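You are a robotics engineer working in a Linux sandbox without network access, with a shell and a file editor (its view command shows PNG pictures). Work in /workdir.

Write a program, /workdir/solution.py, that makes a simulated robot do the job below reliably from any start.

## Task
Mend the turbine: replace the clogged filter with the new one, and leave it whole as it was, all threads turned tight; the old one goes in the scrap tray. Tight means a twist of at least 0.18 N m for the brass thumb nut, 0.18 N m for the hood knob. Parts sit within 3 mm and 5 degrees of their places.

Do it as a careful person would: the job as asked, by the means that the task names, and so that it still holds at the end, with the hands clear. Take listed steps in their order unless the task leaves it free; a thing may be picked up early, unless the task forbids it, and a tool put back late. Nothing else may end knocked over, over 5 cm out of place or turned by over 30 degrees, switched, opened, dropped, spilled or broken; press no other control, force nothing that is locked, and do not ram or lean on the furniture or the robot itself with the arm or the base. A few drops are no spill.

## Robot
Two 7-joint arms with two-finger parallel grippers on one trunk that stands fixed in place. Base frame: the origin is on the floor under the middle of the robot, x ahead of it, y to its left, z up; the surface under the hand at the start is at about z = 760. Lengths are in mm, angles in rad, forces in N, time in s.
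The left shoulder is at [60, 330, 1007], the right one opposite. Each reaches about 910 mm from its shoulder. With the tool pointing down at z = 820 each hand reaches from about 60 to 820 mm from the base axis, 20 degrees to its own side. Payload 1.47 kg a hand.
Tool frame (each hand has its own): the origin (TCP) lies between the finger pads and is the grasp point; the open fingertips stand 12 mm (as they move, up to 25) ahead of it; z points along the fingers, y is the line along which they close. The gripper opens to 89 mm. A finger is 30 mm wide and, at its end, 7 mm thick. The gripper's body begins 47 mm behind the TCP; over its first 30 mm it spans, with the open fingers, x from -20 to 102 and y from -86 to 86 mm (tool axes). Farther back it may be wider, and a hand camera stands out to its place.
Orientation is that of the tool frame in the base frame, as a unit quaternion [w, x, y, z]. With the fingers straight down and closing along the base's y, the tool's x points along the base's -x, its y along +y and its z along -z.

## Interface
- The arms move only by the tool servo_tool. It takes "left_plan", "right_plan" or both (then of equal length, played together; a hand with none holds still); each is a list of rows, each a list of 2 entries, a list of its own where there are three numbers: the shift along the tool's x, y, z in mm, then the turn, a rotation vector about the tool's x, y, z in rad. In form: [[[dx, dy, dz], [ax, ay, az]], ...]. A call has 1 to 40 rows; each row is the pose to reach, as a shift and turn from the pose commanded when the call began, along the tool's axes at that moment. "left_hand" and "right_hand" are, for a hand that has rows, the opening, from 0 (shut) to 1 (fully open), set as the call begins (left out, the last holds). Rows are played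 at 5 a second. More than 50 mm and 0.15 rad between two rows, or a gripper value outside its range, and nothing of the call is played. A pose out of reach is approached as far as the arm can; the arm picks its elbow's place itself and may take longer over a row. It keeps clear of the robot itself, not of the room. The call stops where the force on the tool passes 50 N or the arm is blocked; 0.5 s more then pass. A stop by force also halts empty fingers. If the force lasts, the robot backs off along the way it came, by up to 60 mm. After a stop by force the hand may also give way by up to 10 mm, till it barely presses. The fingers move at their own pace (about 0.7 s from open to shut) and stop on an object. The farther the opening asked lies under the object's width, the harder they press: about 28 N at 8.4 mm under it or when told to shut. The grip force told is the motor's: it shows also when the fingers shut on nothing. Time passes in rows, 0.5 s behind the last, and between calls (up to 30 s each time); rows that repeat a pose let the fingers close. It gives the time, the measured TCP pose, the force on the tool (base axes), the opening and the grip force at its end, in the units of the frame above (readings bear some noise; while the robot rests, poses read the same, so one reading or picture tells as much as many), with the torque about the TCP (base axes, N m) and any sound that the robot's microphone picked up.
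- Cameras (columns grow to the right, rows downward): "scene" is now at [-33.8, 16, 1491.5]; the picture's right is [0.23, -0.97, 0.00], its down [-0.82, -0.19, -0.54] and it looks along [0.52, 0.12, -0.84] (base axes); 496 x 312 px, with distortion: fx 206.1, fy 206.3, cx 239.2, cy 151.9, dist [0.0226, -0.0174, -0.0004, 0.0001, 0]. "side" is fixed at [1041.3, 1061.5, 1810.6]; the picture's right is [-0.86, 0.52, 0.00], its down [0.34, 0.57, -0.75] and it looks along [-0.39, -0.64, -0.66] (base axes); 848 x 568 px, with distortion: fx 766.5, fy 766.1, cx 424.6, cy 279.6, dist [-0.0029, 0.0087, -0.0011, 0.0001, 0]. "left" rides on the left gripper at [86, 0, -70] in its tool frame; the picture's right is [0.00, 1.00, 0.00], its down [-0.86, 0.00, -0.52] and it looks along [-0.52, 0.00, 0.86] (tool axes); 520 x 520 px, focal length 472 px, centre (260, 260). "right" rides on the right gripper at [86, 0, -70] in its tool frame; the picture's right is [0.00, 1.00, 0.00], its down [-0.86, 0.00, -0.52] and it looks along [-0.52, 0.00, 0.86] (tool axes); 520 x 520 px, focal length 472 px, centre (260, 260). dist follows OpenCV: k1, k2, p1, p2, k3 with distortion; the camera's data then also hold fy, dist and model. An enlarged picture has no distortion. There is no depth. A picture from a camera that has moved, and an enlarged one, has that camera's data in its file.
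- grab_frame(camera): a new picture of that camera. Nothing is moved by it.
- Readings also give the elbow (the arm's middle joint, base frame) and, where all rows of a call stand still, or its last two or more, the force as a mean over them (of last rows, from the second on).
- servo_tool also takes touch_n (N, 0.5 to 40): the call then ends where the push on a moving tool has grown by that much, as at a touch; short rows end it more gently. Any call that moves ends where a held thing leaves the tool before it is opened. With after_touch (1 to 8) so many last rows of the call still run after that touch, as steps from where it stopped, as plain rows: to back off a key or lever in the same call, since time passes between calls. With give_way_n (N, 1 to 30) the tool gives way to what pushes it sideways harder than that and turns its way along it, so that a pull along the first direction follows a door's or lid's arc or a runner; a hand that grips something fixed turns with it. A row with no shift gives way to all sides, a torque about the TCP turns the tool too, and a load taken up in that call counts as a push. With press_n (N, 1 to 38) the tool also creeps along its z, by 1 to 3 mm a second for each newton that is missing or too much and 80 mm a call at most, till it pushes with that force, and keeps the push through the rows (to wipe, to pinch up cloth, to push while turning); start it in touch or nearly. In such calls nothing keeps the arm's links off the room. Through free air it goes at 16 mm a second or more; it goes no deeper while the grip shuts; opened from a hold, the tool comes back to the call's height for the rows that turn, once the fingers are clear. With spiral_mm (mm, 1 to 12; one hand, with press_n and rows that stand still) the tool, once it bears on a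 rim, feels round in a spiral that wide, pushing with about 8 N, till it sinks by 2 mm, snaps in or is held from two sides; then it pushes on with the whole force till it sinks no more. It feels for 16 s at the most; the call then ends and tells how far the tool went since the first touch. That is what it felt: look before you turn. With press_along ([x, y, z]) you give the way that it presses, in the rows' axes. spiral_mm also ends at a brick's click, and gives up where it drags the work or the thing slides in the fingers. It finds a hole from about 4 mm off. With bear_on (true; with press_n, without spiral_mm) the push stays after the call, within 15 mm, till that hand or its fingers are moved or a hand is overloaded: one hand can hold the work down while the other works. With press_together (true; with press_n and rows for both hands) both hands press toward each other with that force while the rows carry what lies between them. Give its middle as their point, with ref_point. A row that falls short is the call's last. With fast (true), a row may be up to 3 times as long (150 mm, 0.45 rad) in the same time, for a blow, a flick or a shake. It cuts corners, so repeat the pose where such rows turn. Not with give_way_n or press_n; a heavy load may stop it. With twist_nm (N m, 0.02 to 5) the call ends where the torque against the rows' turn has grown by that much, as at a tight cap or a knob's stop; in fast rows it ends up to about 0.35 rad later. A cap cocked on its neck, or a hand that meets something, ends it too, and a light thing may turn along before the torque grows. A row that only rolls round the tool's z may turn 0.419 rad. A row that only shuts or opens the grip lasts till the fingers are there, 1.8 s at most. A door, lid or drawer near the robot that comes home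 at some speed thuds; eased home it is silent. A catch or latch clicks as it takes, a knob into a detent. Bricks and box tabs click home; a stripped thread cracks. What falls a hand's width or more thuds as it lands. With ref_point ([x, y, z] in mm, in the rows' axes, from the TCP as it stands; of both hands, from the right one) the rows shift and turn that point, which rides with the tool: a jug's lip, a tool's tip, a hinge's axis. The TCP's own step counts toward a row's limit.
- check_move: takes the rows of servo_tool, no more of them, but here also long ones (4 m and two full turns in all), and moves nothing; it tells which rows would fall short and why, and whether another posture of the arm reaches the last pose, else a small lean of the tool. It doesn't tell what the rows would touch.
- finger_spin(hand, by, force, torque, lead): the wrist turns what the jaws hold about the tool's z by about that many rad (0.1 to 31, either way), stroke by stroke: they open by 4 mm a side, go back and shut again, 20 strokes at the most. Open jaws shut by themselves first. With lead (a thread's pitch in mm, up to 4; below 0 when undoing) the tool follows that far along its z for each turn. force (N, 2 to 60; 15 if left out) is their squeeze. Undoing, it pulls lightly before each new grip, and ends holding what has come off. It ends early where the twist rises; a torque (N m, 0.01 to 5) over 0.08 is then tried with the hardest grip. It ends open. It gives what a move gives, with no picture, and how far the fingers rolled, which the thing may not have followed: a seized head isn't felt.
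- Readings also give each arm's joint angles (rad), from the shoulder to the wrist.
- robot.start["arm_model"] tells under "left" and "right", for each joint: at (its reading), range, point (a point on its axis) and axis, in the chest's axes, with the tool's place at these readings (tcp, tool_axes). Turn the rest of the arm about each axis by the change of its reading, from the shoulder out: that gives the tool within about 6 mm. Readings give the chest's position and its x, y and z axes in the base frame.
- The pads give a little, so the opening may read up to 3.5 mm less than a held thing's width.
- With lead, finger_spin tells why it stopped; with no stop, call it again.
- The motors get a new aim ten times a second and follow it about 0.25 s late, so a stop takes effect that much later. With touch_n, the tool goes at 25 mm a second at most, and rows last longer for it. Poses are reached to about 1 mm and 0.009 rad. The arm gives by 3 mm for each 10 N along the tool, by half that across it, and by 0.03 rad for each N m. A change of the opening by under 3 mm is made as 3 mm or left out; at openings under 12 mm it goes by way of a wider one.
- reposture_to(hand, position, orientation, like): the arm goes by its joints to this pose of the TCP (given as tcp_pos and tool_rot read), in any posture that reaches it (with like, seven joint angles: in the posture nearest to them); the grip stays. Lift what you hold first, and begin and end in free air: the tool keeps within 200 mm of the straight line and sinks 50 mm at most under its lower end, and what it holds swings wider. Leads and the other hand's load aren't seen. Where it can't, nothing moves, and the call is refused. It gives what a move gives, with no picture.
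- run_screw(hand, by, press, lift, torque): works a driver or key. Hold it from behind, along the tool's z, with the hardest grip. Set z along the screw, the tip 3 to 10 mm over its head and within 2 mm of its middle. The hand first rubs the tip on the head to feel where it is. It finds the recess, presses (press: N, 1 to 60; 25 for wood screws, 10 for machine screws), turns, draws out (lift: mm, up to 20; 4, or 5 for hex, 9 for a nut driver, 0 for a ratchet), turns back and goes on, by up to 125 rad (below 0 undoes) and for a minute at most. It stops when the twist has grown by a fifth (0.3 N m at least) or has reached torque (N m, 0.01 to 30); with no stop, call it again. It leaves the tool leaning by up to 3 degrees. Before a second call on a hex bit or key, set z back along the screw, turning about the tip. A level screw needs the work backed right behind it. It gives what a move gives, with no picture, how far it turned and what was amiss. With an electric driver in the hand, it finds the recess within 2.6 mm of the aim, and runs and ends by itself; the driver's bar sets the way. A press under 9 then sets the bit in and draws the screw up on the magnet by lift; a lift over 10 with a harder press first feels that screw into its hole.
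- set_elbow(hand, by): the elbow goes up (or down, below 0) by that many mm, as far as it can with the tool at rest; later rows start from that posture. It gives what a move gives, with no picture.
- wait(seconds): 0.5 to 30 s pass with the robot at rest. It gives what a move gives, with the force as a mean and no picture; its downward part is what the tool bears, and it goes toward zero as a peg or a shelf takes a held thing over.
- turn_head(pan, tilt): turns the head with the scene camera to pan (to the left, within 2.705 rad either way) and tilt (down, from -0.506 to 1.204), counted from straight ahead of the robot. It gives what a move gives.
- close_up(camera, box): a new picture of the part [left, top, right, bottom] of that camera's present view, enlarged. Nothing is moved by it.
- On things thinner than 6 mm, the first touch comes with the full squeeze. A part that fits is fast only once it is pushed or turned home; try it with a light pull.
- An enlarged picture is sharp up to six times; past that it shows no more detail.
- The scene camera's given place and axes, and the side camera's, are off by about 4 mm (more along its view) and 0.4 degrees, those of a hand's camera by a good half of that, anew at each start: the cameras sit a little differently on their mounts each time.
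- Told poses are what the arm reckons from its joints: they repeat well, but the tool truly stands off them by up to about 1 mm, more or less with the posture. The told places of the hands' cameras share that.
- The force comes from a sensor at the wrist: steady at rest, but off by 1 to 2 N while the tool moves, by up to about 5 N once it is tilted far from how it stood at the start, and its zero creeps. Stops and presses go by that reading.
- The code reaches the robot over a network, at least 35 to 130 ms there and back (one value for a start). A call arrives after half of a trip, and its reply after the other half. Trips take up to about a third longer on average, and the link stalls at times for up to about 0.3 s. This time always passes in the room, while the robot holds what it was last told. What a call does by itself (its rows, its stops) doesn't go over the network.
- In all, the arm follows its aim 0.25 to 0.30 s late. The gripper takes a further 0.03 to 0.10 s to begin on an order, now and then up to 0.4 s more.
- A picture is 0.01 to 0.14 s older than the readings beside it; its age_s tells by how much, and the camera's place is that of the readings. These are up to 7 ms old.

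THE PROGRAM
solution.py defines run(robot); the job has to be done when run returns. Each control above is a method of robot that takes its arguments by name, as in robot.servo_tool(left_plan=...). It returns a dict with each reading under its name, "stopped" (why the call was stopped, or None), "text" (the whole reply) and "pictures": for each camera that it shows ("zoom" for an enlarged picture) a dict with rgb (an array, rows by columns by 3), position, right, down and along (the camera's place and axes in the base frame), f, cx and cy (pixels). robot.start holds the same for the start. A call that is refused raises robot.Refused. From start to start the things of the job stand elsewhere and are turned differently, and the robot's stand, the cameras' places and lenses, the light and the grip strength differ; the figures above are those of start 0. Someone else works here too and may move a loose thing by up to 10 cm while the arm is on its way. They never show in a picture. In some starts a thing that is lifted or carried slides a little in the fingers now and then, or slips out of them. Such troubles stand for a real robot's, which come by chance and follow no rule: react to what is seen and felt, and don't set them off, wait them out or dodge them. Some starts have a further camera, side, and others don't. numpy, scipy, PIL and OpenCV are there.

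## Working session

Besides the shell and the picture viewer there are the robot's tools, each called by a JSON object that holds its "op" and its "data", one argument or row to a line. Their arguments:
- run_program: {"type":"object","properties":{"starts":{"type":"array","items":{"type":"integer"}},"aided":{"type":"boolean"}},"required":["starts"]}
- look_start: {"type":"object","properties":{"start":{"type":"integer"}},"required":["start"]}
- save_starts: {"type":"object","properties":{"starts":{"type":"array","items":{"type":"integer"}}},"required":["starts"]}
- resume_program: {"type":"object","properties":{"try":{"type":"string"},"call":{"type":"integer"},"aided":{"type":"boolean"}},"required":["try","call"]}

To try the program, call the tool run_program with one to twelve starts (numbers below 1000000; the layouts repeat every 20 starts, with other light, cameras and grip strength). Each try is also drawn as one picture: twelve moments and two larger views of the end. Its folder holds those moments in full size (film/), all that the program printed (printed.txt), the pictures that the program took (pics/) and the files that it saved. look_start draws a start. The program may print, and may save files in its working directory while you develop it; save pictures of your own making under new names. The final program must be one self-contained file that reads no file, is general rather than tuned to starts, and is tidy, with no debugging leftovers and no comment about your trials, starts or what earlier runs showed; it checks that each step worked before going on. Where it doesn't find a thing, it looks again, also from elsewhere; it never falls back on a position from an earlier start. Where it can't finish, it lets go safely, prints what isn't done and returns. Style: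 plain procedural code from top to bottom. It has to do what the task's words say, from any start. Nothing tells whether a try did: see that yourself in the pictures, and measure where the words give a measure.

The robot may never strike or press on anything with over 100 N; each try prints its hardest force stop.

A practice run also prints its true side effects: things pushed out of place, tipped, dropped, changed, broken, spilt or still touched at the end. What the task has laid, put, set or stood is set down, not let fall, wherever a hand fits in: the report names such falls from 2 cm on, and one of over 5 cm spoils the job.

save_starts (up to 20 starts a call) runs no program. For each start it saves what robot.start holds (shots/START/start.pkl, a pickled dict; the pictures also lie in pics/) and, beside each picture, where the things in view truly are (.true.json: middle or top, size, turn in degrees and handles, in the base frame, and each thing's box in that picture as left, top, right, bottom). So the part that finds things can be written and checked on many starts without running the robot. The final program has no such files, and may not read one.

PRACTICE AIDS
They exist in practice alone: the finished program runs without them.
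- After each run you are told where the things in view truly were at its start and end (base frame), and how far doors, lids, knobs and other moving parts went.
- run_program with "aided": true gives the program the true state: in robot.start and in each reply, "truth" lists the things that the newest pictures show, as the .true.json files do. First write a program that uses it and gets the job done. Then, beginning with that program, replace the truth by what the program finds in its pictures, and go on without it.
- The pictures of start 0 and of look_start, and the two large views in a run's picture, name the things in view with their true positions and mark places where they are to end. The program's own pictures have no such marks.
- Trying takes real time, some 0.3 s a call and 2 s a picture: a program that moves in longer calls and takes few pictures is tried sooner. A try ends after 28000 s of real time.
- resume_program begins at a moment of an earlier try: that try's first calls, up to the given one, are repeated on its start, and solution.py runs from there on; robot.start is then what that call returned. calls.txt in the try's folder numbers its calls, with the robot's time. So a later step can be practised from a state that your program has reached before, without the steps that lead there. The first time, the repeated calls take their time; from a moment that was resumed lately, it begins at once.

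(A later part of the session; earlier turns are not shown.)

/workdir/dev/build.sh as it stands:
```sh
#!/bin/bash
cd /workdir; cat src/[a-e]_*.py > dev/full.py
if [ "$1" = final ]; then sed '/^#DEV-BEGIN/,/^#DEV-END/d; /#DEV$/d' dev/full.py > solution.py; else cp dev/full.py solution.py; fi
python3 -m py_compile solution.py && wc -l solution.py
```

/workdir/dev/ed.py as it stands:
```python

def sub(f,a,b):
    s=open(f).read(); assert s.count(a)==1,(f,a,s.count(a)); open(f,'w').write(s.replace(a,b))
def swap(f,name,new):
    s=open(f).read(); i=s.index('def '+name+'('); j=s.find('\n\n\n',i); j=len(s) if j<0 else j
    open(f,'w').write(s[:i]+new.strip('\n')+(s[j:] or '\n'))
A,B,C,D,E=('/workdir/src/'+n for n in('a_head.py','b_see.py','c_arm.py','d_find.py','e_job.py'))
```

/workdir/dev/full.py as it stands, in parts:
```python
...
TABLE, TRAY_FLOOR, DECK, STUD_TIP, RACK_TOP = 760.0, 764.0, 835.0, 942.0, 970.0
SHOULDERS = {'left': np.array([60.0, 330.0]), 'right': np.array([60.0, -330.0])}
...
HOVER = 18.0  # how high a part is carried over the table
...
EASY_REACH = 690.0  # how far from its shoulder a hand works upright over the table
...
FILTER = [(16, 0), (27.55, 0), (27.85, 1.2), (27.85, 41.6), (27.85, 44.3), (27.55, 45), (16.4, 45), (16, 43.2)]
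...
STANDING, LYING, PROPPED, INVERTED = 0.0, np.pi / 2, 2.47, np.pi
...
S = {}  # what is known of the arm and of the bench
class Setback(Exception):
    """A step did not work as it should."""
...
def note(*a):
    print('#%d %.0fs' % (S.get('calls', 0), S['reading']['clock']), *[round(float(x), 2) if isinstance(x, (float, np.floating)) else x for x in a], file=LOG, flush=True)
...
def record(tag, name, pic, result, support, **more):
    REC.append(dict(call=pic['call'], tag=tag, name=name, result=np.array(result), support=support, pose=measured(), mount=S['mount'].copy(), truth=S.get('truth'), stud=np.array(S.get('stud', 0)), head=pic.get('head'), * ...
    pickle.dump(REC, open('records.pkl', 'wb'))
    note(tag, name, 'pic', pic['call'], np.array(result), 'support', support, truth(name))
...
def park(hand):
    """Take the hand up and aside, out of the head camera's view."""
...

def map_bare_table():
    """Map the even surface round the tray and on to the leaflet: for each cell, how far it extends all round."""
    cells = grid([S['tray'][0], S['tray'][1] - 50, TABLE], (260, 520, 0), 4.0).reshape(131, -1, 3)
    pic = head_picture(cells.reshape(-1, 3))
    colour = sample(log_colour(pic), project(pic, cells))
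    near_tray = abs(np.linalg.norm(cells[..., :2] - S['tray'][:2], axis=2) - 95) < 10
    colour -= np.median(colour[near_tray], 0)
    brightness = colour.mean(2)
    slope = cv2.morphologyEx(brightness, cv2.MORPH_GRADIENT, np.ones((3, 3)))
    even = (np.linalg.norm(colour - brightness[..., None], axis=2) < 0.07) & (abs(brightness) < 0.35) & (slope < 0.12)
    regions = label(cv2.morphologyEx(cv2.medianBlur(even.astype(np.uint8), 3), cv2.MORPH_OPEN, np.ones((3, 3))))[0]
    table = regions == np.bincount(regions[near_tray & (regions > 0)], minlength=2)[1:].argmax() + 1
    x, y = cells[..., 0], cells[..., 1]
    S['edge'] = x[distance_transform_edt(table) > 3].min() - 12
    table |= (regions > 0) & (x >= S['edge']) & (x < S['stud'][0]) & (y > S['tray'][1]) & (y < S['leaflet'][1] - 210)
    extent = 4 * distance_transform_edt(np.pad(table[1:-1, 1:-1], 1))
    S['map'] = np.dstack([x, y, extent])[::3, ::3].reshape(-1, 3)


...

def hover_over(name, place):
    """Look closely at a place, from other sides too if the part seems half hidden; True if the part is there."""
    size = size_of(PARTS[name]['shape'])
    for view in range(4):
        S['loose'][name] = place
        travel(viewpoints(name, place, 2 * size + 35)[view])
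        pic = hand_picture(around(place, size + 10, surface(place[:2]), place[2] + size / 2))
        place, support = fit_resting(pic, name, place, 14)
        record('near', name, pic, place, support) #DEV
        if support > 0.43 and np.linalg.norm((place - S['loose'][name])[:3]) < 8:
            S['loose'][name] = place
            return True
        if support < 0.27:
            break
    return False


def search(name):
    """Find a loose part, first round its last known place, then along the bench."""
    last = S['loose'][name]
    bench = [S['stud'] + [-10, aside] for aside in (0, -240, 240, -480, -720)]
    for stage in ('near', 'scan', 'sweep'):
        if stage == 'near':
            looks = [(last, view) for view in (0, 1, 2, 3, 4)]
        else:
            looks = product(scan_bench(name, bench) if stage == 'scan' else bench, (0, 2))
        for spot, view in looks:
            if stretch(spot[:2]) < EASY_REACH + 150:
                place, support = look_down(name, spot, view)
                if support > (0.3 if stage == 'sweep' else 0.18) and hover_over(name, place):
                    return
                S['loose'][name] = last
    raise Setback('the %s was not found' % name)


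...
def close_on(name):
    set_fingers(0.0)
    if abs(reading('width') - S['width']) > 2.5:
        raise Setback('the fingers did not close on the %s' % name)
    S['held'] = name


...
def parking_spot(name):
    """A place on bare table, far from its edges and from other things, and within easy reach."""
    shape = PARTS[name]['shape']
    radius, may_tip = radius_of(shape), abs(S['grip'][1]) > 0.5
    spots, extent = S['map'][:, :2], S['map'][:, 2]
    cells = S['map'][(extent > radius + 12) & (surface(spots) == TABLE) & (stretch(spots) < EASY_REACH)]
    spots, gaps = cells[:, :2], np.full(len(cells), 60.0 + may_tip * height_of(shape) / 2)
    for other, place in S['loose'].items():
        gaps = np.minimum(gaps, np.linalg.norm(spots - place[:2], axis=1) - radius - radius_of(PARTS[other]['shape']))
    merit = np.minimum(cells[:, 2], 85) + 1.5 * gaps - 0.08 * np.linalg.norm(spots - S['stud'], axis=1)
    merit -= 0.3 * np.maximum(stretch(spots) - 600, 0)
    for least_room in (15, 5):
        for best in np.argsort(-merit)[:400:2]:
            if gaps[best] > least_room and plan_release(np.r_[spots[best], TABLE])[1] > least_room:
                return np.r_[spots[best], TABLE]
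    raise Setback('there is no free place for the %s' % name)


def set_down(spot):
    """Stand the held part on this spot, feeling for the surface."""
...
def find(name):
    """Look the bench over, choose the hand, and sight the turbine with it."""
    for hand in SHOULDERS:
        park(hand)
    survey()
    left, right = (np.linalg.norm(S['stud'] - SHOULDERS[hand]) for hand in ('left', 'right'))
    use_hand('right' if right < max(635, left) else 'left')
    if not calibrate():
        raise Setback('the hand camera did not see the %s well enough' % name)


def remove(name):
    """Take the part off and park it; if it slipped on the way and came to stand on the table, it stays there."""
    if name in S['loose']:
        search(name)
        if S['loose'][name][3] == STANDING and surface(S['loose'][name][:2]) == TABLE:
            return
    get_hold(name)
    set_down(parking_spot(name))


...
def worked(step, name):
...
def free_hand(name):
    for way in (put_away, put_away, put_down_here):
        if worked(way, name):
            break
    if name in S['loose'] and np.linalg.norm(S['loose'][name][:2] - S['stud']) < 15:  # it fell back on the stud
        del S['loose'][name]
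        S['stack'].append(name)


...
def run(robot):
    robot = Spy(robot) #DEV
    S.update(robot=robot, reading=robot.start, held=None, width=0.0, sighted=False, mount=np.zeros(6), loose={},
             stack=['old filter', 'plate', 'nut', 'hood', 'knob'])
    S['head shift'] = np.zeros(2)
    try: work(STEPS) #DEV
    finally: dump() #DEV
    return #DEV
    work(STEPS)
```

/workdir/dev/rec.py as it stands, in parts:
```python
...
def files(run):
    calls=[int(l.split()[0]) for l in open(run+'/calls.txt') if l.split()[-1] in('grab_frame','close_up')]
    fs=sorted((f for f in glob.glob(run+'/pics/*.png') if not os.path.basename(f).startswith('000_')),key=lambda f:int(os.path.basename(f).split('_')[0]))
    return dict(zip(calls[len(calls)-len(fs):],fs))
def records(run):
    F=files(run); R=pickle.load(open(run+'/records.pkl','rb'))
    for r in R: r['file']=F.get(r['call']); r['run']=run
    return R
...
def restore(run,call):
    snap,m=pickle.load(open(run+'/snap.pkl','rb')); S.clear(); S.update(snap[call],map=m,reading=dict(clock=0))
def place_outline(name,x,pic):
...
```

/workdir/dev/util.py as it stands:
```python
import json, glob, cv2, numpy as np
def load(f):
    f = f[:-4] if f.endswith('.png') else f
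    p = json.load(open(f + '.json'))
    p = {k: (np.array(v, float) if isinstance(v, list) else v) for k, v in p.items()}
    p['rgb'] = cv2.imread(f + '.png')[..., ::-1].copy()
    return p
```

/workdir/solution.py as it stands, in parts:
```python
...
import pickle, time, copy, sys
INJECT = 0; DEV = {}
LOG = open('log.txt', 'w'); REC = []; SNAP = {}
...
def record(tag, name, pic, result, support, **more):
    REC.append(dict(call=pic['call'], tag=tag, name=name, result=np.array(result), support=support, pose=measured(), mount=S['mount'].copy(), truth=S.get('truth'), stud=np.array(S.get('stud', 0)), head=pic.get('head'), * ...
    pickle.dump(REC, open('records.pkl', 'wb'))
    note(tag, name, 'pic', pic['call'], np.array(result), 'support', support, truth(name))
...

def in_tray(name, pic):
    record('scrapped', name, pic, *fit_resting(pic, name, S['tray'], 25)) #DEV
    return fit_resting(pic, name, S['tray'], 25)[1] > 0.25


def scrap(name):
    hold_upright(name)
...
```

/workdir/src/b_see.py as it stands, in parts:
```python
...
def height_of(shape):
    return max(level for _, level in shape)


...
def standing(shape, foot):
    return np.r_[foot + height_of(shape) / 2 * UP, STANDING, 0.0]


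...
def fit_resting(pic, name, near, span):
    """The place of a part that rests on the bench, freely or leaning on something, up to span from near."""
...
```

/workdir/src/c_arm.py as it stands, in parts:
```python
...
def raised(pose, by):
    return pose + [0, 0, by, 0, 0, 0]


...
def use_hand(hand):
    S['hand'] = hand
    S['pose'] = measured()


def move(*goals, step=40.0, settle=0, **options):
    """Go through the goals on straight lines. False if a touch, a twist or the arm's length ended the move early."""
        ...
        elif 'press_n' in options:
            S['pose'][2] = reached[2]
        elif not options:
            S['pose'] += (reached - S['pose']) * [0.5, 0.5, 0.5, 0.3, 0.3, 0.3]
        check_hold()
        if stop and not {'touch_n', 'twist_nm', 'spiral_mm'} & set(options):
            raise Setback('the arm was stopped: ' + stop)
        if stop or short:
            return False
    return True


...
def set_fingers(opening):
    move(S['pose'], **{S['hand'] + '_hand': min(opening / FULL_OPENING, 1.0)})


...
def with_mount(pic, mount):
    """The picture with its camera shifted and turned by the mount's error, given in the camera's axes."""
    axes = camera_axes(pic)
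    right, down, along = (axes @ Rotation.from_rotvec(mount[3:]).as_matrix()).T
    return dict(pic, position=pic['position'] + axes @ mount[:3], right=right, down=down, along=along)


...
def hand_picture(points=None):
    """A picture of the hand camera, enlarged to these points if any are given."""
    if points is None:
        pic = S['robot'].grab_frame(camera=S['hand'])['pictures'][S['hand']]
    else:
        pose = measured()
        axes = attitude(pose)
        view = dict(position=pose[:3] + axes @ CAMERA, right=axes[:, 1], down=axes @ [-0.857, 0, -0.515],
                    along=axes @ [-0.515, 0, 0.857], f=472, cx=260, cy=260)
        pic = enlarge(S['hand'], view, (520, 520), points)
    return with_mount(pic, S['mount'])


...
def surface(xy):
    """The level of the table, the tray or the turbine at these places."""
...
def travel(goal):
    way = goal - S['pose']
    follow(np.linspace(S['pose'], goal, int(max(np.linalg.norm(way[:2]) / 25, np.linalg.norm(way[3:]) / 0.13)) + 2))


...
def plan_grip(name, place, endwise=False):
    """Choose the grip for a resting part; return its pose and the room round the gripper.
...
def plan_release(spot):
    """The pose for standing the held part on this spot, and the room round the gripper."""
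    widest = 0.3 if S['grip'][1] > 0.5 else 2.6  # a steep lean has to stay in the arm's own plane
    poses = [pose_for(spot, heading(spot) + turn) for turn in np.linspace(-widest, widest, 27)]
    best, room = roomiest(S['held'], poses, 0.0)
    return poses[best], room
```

View /workdir/v1.png

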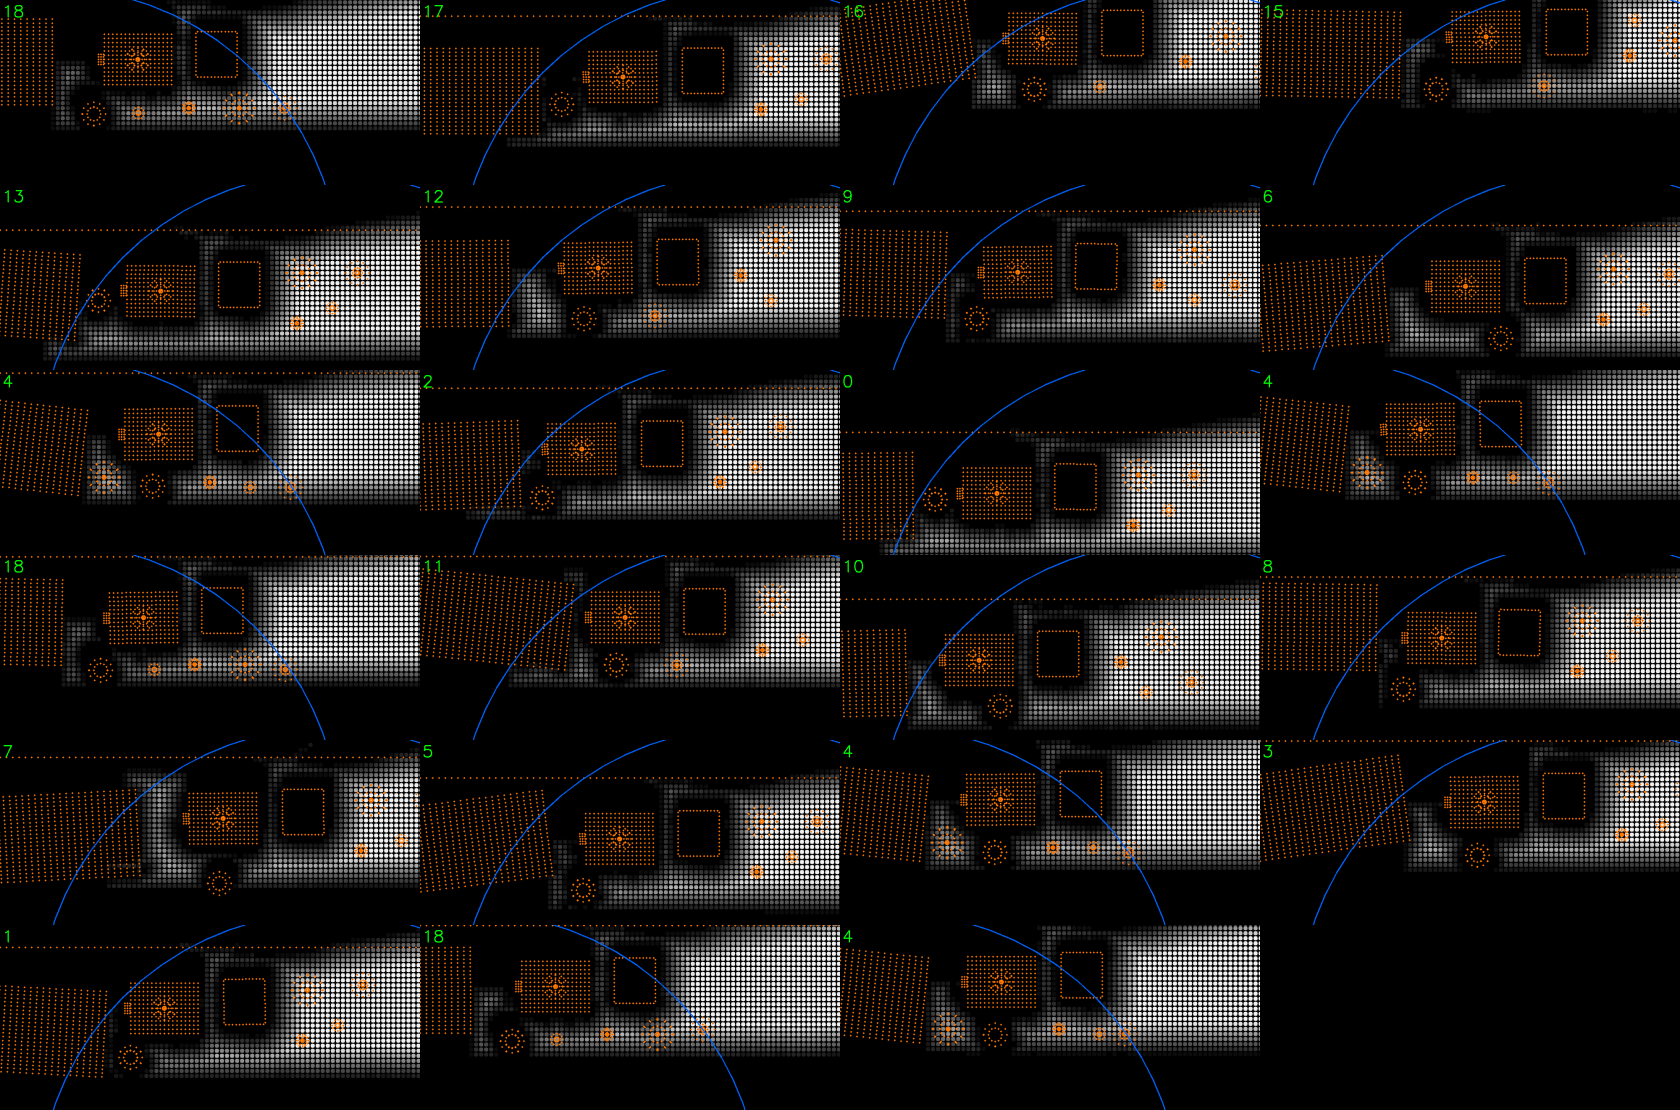

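```bash
cd /workdir; python3 - <<'E'
import sys; sys.path.insert(0,'dev')
from ed import *
swap(C,'stretch','''
def stretch(xy, hand=None):
    return np.linalg.norm(xy - SHOULDERS[hand or S['hand']], axis=-1)
''')
sub(C,"    return with_mount(pic, S['mount'])","    return with_mount(pic, S['mount']) if S['hand'] == S['worker'] else pic")
sub(D,'''def map_bare_table():''','''def change_hand(hand):
    if hand != S['hand']:
        park(S['hand'])
        use_hand(hand)


def map_bare_table():''')
sub(D,'''"""Find a loose part, first round its last known place, then along the bench."""''','''"""Look for a loose part, first round its last known place, then along the bench; True once it is found."""''')
sub(D,"""hover_over(name, place):
                    return
""","""hover_over(name, place):
                    return True
""")
sub(D,"    raise Setback('the %s was not found' % name)","    return False")
sub(E,"""    spots, extent = S['map'][:, :2], S['map'][:, 2]
    cells = S['map'][(extent > radius + 12) & (surface(spots) == TABLE) & (stretch(spots) < EASY_REACH)]
    spots, gaps = cells[:, :2], np.full(len(cells), 60.0 + may_tip * height_of(shape) / 2)
""","""    spots, extent = S['map'][:, :2], S['map'][:, 2]
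    reach = np.maximum(stretch(spots), stretch(spots, S['worker']))
    gaps = np.where((extent > radius + 12) & (surface(spots) == TABLE) & (reach < EASY_REACH), 60.0, 0.0)
    gaps *= 1 + may_tip * height_of(shape) / 120
""")
sub(E,"""    merit = np.minimum(cells[:, 2], 85) + 1.5 * gaps - 0.08 * np.linalg.norm(spots - S['stud'], axis=1)
    merit -= 0.3 * np.maximum(stretch(spots) - 600, 0)
    for least_room in (15, 5):
        for best in np.argsort(-merit)[:400:2]:
            if gaps[best] > least_room and plan_release(np.r_[spots[best], TABLE])[1] > least_room:
""","""    merit = np.minimum(extent, 85) + 1.5 * gaps - 0.08 * np.linalg.norm(spots - S['stud'], axis=1)
    ranking = np.argsort(0.3 * np.maximum(reach - 600, 0) - merit)
    for least_room in (15, 5):
        for best in ranking[gaps[ranking] > least_room][:300]:
            if plan_release(np.r_[spots[best], TABLE])[1] > least_room:
""")
swap(E,'pick_up','''
def within_grasp(name):
    return search(name) and plan_grip(name, S['loose'][name])[1] > 1.5


def grasp(name):
    pose = plan_grip(name, S['loose'][name])[0]
    note('grip pose', name, pose, S['grip'], 'room', plan_grip(name, S['loose'][name])[1]) #DEV
    set_fingers(S['width'] + 14)
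    travel(raised(pose, 20))
    move(pose, step=3.0, touch_n=4.0)
    if np.linalg.norm((S['pose'] - pose)[:3]) > 4:
        raise Setback('the fingers did not get round the %s' % name)
    close_on(name)
    del S['loose'][name]
    move(raised(S['pose'], HOVER), step=10.0)


def pick_up(name):
    """Take a part that rests on the bench; one that the working hand cannot get at is first moved by the other."""
    if not within_grasp(name):
        change_hand('left' if S['worker'] == 'right' else 'right')
        if not within_grasp(name):
            raise Setback('neither hand can find and reach the %s' % name)
        grasp(name)
        set_down(parking_spot(name))
        change_hand(S['worker'])
        if not within_grasp(name):
            raise Setback('the %s is still out of reach' % name)
    grasp(name)
''')
sub(E,"""    left, right = (np.linalg.norm(S['stud'] - SHOULDERS[hand]) for hand in ('left', 'right'))
    use_hand('right' if right < max(635, left) else 'left')
""","""    S['worker'] = 'right' if stretch(S['stud'], 'right') < max(635, stretch(S['stud'], 'left')) else 'left'
    use_hand(S['worker'])
""")
sub(E,"""    if name in S['loose']:
        search(name)
        if S['loose'][name][3] == STANDING""","""    if name in S['loose'] and search(name):
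        if S['loose'][name][3] == STANDING""")
sub(E,"""        if worked(way, name):
            break
""","""        if worked(way, name):
            break
    worked(change_hand, S['worker'])
""")
sub(E,"""    S.update(robot=robot, reading=robot.start, held=None, width=0.0, sighted=False, mount=np.zeros(6), loose={},
             stack=['old filter', 'plate', 'nut', 'hood', 'knob'])""","""    S.update(robot=robot, reading=robot.start, worker='right', held=None, width=0.0, sighted=False, mount=np.zeros(6),
             loose={}, stack=['old filter', 'plate', 'nut', 'hood', 'knob'])""")
sub(A,"mount=S['mount'].copy()","mount=S['mount'] * (S['hand'] == S['worker'])")
E
sed -i "s/S.update(snap\[call\],map=m,reading=dict(clock=0))/S.update(snap[call],map=m,reading=dict(clock=0)); S.setdefault('worker',S.get('hand'))/" dev/rec.py
dev/build.sh; python3 dev/parksim.py '037_*' | cut -c1-150; grep -h "scrapped" runs/03[67]*/log.txt | awk '{print $8,$9,$10,$11,$12,$13,$14,$15,$16}' | sed 's/TRUE.*//' | column -c 200
```

```text
1374 solution.py
037_start98 18 l knob [462   0] r27 hood [ 462 -119] r71 nut [450 120] r19 plate [ 462 -227] r26 | rooms 30 26 71 19 26
037_start97 17 r knob [ 459 -361] r45 hood [ 579 -385] r27 nut [ 483 -457] r26 plate [ 567 -517] r29 | rooms 21 27 27 26 29
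037_start96 16 r knob [ 573 -372] r50 hood [ 633 -468] r36 nut [ 513 -168] r25 plate [ 549 -564] r29 | rooms 35 25 36 25 29
037_start95 15 r knob [ 587 -430] r48 hood [ 623 -538] r52 nut [ 671 -442] r24 plate [ 515 -226] r24 | rooms 27 28 52 24 24
037_start93 13 r knob [ 390 -257] r52 hood [ 510 -269] r28 nut [ 426 -341] r27 plate [ 510 -401] r29 | rooms 7 26 28 27 29
037_start92 12 r knob [ 504 -313] r48 hood [ 588 -397] r25 nut [ 444 -385] r37 plate [ 408 -109] r23 | rooms 27 24 25 37 23
037_start89 9 r knob [ 482 -310] r48 hood [ 566 -394] r29 nut [ 446 -394] r26 plate [ 482 -490] r30 | rooms 28 24 29 26 30
037_start86 6 r knob [ 399 -367] r45 hood [ 519 -391] r30 nut [ 423 -463] r25 plate [ 507 -523] r33 | rooms 26 27 30 25 33
037_start84 4 l knob [452 -49] r27 hood [464 202] r30 nut [ 440 -145] r39 plate [ 440 -241] r32 | rooms 18 27 30 39 32
037_start82 2 r knob [ 453 -264] r50 hood [ 573 -276] r28 nut [ 489 -348] r27 plate [ 573 -408] r31 | rooms 13 25 28 27 31
037_start80 0 r knob [ 350 -248] r54 hood [ 470 -260] r30 nut [ 386 -332] r27 plate [ 470 -392] r29 | rooms 9 26 30 27 29
037_start64 4 l knob [463 -57] r26 hood [475 195] r26 nut [ 463 -153] r28 plate [ 451 -237] r29 | rooms 19 26 26 26 29bash: column: command not found
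```

```bash
cd /workdir; python3 - <<'E'
import sys; sys.path.insert(0,'/workdir/dev')
from rec import *
full.note=lambda *a: None
o=[];e=[]
for run in sorted(glob.glob('/workdir/runs/03[67]*')):
    R=records(run)
    for r in R:
        if r['tag']=='scrapped': o.append('%s%.2f/%.1f'%('H' if r['head'] is not None else 'h',r['support'],r['result'][3]))
    # empty tray in the survey picture
    F=files(run); cs=sorted(k for k in F if k<R[0]['call']); restore(run,R[0]['call']-1); S['loose']['old filter']=standing(FILTER,np.r_[S['tray'][:2],764])
    x,s=fit_resting(load(F[cs[3]]),'old filter',S['tray'],25); e.append('%.2f/%.1f'%(s,x[3]))
print(*o); print('empty',*e)
E
```

```text
h0.73/0.0 H0.76/0.0 h0.74/0.0 H0.78/0.0 h0.75/0.0 h0.75/0.0 H0.75/0.0 h0.73/0.0 H0.79/0.0 h0.73/0.0 H0.78/0.0 h0.73/0.0 H0.77/0.0 h0.75/0.0 H0.77/0.0 h0.75/0.0 H0.79/0.0 h0.74/0.0 H0.74/0.0 h0.73/0.0 H0.80/0.0 h0.72/0.0 H0.79/0.0 h0.74/0.0 h0.71/0.0 h0.73/0.0 h0.74/0.0 h0.72/0.0 H0.74/0.0 h0.75/0.0 h0.73/0.0 H0.76/0.0
empty 0.41/1.6 0.44/1.6 0.42/0.8 0.45/1.6 0.43/0.9 0.42/0.8 0.38/1.6 0.47/1.6 0.43/0.8 0.43/1.6 0.41/0.8 0.51/1.6 0.44/1.6 0.43/1.6 0.41/1.6 0.47/1.6 0.44/0.9 0.39/1.6 0.38/1.6 0.41/1.6 0.43/1.2 0.43/0.8 0.43/0.8 0.45/1.6
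```

```bash
cd /workdir; python3 - <<'E'
import sys; sys.path.insert(0,'dev')
from ed import *
swap(E,'in_tray','''
def in_tray(name, pic):
    place, support = fit_resting(pic, name, S['tray'], 25)
    record('scrapped', name, pic, place, support) #DEV
    return place[3] == STANDING and support > 0.52
''')
E
dev/build.sh; sed -i 's/^INJECT = 0/INJECT = 2/' solution.py
```

```text
1375 solution.py
```

{"op": "run_program", "data": {
  "starts": [64,80,84,98,93,82,86,89,92,96,97,94],
  "aided": true
}}

```text
start 64: the program ran to its end; ended at 1238 s after 322 calls; force stops 0; side effects: none; picture: runs/039_start64/film.png
truly, at the start (base frame, mm): new filter middle [452.0, 84.0, 782.0], turned -172.0 degrees; filter hood middle [575.0, 70.0, 884.0], turned -90.0 degrees; hood knob middle [575.0, 70.0, 942.0], turned -90.0 degrees; scrap tray top [590.0, -120.0, 764.0], turned -90.0 degrees; spray turbine middle [575.0, 77.0, 851.0], turned -90.0 degrees
truly, at the end (base frame, mm): new filter middle [575.0, 70.0, 861.0], turned -26.0 degrees; filter hood middle [575.0, 69.0, 884.0], turned -91.0 degrees; hood knob middle [575.0, 70.0, 942.0], turned -48.0 degrees; clogged filter middle [592.0, -121.0, 786.0], turned -115.0 degrees; scrap tray top [590.0, -120.0, 764.0], turned -90.0 degrees
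Setback: the plate slipped from the fingers
Setback: the new filter slipped from the fingers
Done.

start 80: the program ran to its end; ended at 1215 s after 310 calls; force stops 0; side effects: none; picture: runs/039_start80/film.png
truly, at the start (base frame, mm): new filter middle [409.0, 217.0, 782.0], turned 162.0 degrees; filter hood middle [425.0, 70.0, 884.0], turned -90.0 degrees; hood knob middle [425.0, 70.0, 942.0], turned -90.0 degrees; scrap tray top [440.0, -120.0, 764.0], turned -90.0 degrees; rack pole middle [584.0, 268.0, 874.0], turned -152.0 degrees; spray turbine middle [425.0, 77.0, 851.0], turned -90.0 degrees; spray turbine leaflet middle [419.0, 480.0, 893.0], turned -90.0 degrees; rack pole middle [598.0, 92.0, 874.0], turned 161.0 degrees
truly, at the end (base frame, mm): new filter middle [425.0, 70.0, 861.0], turned -58.0 degrees; filter hood middle [425.0, 70.0, 884.0], turned 106.0 degrees; hood knob middle [425.0, 70.0, 942.0], turned -49.0 degrees; clogged filter middle [439.0, -120.0, 786.0], turned -86.0 degrees; scrap tray top [440.0, -120.0, 764.0], turned -90.0 degrees; spray turbine leaflet middle [419.0, 480.0, 893.0], turned -90.0 degrees
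Setback: the plate slipped from the fingers
Setback: the nut slipped from the fingers
Done.

start 84: the program ran to its end; ended at 561 s after 154 calls; force stops 0; side effects: none; picture: runs/039_start84/film.png
truly, at the start (base frame, mm): new filter middle [452.0, 84.0, 782.0], turned -172.0 degrees; filter hood middle [575.0, 70.0, 884.0], turned -90.0 degrees; hood knob middle [575.0, 70.0, 942.0], turned -90.0 degrees; scrap tray top [590.0, -120.0, 764.0], turned -90.0 degrees; spray turbine middle [575.0, 77.0, 851.0], turned -90.0 degrees; spray turbine leaflet middle [554.0, 458.0, 893.0], turned -96.0 degrees
truly, at the end (base frame, mm): new filter middle [452.0, 84.0, 782.0], turned -172.0 degrees; filter hood middle [573.0, 71.0, 884.0], turned 92.0 degrees; hood knob middle [660.0, -61.0, 774.0], turned 87.0 degrees; scrap tray top [590.0, -120.0, 764.0], turned -90.0 degrees
Setback: the knob slipped from the fingers
Setback: neither hand can find and reach the knob
Setback: neither hand can find and reach the knob
Setback: the arm had wound itself up
Setback: neither hand can find and reach the knob
Setback: neither hand can find and reach the knob
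Not done: remove the knob, remove the hood, remove the nut, remove the plate, scrap the old filter, install the new filter, install the plate, install the nut, install the hood, install the knob, check the old filter

start 98: the program ran to its end; ended at 1462 s after 400 calls; force stops 0; side effects: none; picture: runs/039_start98/film.png
truly, at the start (base frame, mm): new filter middle [447.0, 224.0, 782.0], turned -1.0 degrees; filter hood middle [575.0, 120.0, 884.0], turned -90.0 degrees; hood knob middle [575.0, 120.0, 942.0], turned -90.0 degrees; scrap tray top [590.0, -70.0, 764.0], turned -90.0 degrees; scrap tray middle [590.0, -70.0, 772.0], turned -90.0 degrees
truly, at the end (base frame, mm): new filter middle [575.0, 120.0, 861.0], turned -21.0 degrees; filter hood middle [575.0, 121.0, 884.0], turned -90.0 degrees; hood knob middle [575.0, 120.0, 942.0], turned -53.0 degrees; clogged filter middle [592.0, -70.0, 786.0], turned -128.0 degrees; scrap tray top [590.0, -70.0, 764.0], turned -90.0 degrees
Setback: the nut slipped from the fingers
Setback: the new filter slipped from the fingers
Setback: the nut did not catch its thread
Done.

start 93: the program ran to its end; ended at 1267 s after 326 calls; force stops 0; side effects: none; picture: runs/039_start93/film.png
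truly, at the start (base frame, mm): new filter middle [453.0, 220.0, 782.0], turned 178.0 degrees; filter hood middle [475.0, 70.0, 884.0], turned -90.0 degrees; hood knob middle [475.0, 70.0, 942.0], turned -90.0 degrees; scrap tray top [490.0, -120.0, 764.0], turned -90.0 degrees; scrap tray middle [490.0, -120.0, 772.0], turned -90.0 degrees; spray turbine middle [475.0, 77.0, 851.0], turned -90.0 degrees
truly, at the end (base frame, mm): new filter middle [475.0, 70.0, 861.0], turned -56.0 degrees; filter hood middle [475.0, 70.0, 884.0], turned -90.0 degrees; hood knob middle [475.0, 70.0, 942.0], turned -52.0 degrees; clogged filter middle [489.0, -119.0, 786.0], turned -85.0 degrees; scrap tray top [490.0, -120.0, 764.0], turned -90.0 degrees; spray turbine leaflet middle [476.0, 480.0, 893.0], turned -94.0 degrees
Setback: the nut slipped from the fingers
Setback: the nut slipped from the fingers
Done.

start 82: the program ran to its end; ended at 4028 s after 1034 calls; force stops 0; side effects: none; picture: runs/039_start82/film.png
truly, at the start (base frame, mm): new filter middle [412.0, 164.0, 782.0], turned 92.0 degrees; filter hood middle [525.0, 70.0, 884.0], turned -90.0 degrees; hood knob middle [525.0, 70.0, 942.0], turned -90.0 degrees; scrap tray top [540.0, -120.0, 764.0], turned -90.0 degrees; spray turbine middle [525.0, 77.0, 851.0], turned -90.0 degrees
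truly, at the end (base frame, mm): 
Setback: the old filter slipped from the fingers
Setback: the fingers did not close on the plate
Setback: the plate slipped from the fingers
Setback: neither hand can find and reach the plate
Setback: neither hand can find and reach the plate
Setback: neither hand can find and reach the plate
Setback: neither hand can find and reach the plate
Not done: install the plate, install the nut, install the hood, install the knob, check the old filter

start 86: the program ran to its end; ended at 1335 s after 355 calls; force stops 0; side effects: none; picture: runs/039_start86/film.png
truly, at the start (base frame, mm): new filter middle [352.0, -114.0, 782.0], turned 174.0 degrees; filter hood middle [475.0, -30.0, 884.0], turned -90.0 degrees; hood knob middle [475.0, -30.0, 942.0], turned -90.0 degrees; scrap tray top [490.0, -220.0, 764.0], turned -90.0 degrees; scrap tray middle [490.0, -220.0, 772.0], turned -90.0 degrees; rack pole middle [634.0, 168.0, 874.0], turned -152.0 degrees; spray turbine middle [475.0, -23.0, 851.0], turned -90.0 degrees
truly, at the end (base frame, mm): new filter middle [475.0, -30.0, 861.0], turned 79.0 degrees; filter hood middle [475.0, -29.0, 884.0], turned -90.0 degrees; hood knob middle [475.0, -30.0, 942.0], turned -62.0 degrees; clogged filter middle [489.0, -219.0, 786.0], turned -77.0 degrees; scrap tray top [490.0, -220.0, 764.0], turned -90.0 degrees; spray turbine leaflet middle [429.0, 367.0, 893.0], turned -85.0 degrees
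Setback: the new filter slipped from the fingers
Setback: the fingers did not close on the new filter
Setback: the plate slipped from the fingers
Done.

start 89: the program ran to its end; ended at 1278 s after 325 calls; force stops 0; side effects: none; picture: runs/039_start89/film.png
truly, at the start (base frame, mm): new filter middle [414.0, 117.0, 782.0], turned -166.0 degrees; filter hood middle [525.0, 20.0, 884.0], turned -90.0 degrees; hood knob middle [525.0, 20.0, 942.0], turned -90.0 degrees; scrap tray top [540.0, -170.0, 764.0], turned -90.0 degrees
truly, at the end (base frame, mm): new filter middle [525.0, 20.0, 861.0], turned 56.0 degrees; filter hood middle [525.0, 20.0, 884.0], turned -94.0 degrees; hood knob middle [525.0, 20.0, 942.0], turned -57.0 degrees; clogged filter middle [541.0, -172.0, 786.0], turned -138.0 degrees; scrap tray top [540.0, -171.0, 764.0], turned -90.0 degrees
Setback: the plate slipped from the fingers
Setback: the old filter slipped from the fingers
Done.

start 92: the program ran to its end; ended at 1739 s after 503 calls; force stops 0; side effects: none; picture: runs/039_start92/film.png
truly, at the start (base frame, mm): new filter middle [406.0, 54.0, 782.0], turned -3.0 degrees; filter hood middle [525.0, 20.0, 884.0], turned -90.0 degrees; hood knob middle [525.0, 20.0, 942.0], turned -90.0 degrees; scrap tray top [540.0, -170.0, 764.0], turned -90.0 degrees; spray turbine middle [525.0, 27.0, 851.0], turned -90.0 degrees; rack pole middle [684.0, 218.0, 874.0], turned -152.0 degrees; scrap tray middle [540.0, -170.0, 772.0], turned -90.0 degrees; rack pole middle [698.0, 42.0, 874.0], turned 161.0 degrees; spray turbine leaflet middle [491.0, 440.0, 893.0], turned -90.0 degrees
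truly, at the end (base frame, mm): new filter middle [525.0, 20.0, 861.0], turned 20.0 degrees; filter plate middle [525.0, 20.0, 891.0], turned -93.0 degrees; filter hood middle [526.0, 20.0, 884.0], turned -90.0 degrees; brass thumb nut middle [525.0, 20.0, 904.0], turned -69.0 degrees; hood knob middle [525.0, 20.0, 942.0], turned 139.0 degrees; clogged filter middle [539.0, -170.0, 786.0], turned -72.0 degrees; scrap tray top [540.0, -170.0, 764.0], turned -90.0 degrees; spray turbine leaflet middle [491.0, 440.0, 893.0], turned -90.0 degrees
Setback: the knob slipped from the fingers
Setback: the nut slipped from the fingers
Setback: neither hand can find and reach the nut
Setback: neither hand can find and reach the nut
Setback: neither hand can find and reach the nut
Setback: the turbine is no longer where it stood
Setback: the nut did not catch its thread
Done.

start 96: the program ran to its end; ended at 1308 s after 351 calls; force stops 0; side effects: none; picture: runs/039_start96/film.png
truly, at the start (base frame, mm): new filter middle [506.0, -10.0, 782.0], turned -23.0 degrees; filter hood middle [625.0, -30.0, 884.0], turned -90.0 degrees; hood knob middle [625.0, -30.0, 942.0], turned -90.0 degrees; scrap tray top [640.0, -220.0, 764.0], turned -90.0 degrees; spray turbine leaflet middle [607.0, 351.0, 893.0], turned -82.0 degrees; spray turbine middle [625.0, -23.0, 851.0], turned -90.0 degrees
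truly, at the end (base frame, mm): new filter middle [625.0, -30.0, 861.0], turned 2.0 degrees; filter hood middle [625.0, -30.0, 884.0], turned -90.0 degrees; hood knob middle [625.0, -30.0, 942.0], turned -71.0 degrees; clogged filter middle [641.0, -221.0, 786.0], turned -135.0 degrees; scrap tray top [640.0, -223.0, 764.0], turned -90.0 degrees
Setback: the old filter slipped from the fingers
Setback: the fingers did not get round the new filter
Setback: the plate slipped from the fingers
Done.

start 97: the program ran to its end; ended at 1286 s after 351 calls; force stops 0; side effects: none; picture: runs/039_start97/film.png
truly, at the start (base frame, mm): new filter middle [462.0, 116.0, 782.0], turned -114.0 degrees; filter hood middle [525.0, -30.0, 884.0], turned -90.0 degrees; hood knob middle [525.0, -30.0, 942.0], turned -90.0 degrees; scrap tray top [540.0, -220.0, 764.0], turned -90.0 degrees; spray turbine middle [525.0, -23.0, 851.0], turned -90.0 degrees; scrap tray middle [540.0, -220.0, 772.0], turned -90.0 degrees
truly, at the end (base frame, mm): new filter middle [525.0, -30.0, 861.0], turned -103.0 degrees; filter hood middle [525.0, -31.0, 884.0], turned -91.0 degrees; hood knob middle [525.0, -30.0, 942.0], turned -64.0 degrees; clogged filter middle [539.0, -219.0, 786.0], turned -65.0 degrees; scrap tray top [540.0, -220.0, 764.0], turned -90.0 degrees; spray turbine leaflet middle [495.0, 381.0, 893.0], turned -90.0 degrees
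Setback: the fingers did not close on the new filter
Setback: the plate slipped from the fingers
Setback: the nut slipped from the fingers
Done.

start 94: the program ran to its end; ended at 1233 s after 298 calls; force stops 0; side effects: none; picture: runs/039_start94/film.png
truly, at the start (base frame, mm): new filter middle [400.0, 72.0, 782.0], turned -37.0 degrees; filter hood middle [525.0, -30.0, 884.0], turned -90.0 degrees; hood knob middle [525.0, -30.0, 942.0], turned -90.0 degrees; scrap tray top [540.0, -220.0, 764.0], turned -90.0 degrees
truly, at the end (base frame, mm): new filter middle [525.0, -30.0, 861.0], turned -21.0 degrees; filter hood middle [525.0, -30.0, 884.0], turned -104.0 degrees; hood knob middle [525.0, -30.0, 942.0], turned -64.0 degrees; clogged filter middle [540.0, -218.0, 786.0], turned -64.0 degrees; scrap tray top [540.0, -220.0, 764.0], turned -90.0 degrees
Setback: the hood slipped from the fingers
Setback: the nut slipped from the fingers
Done.
```

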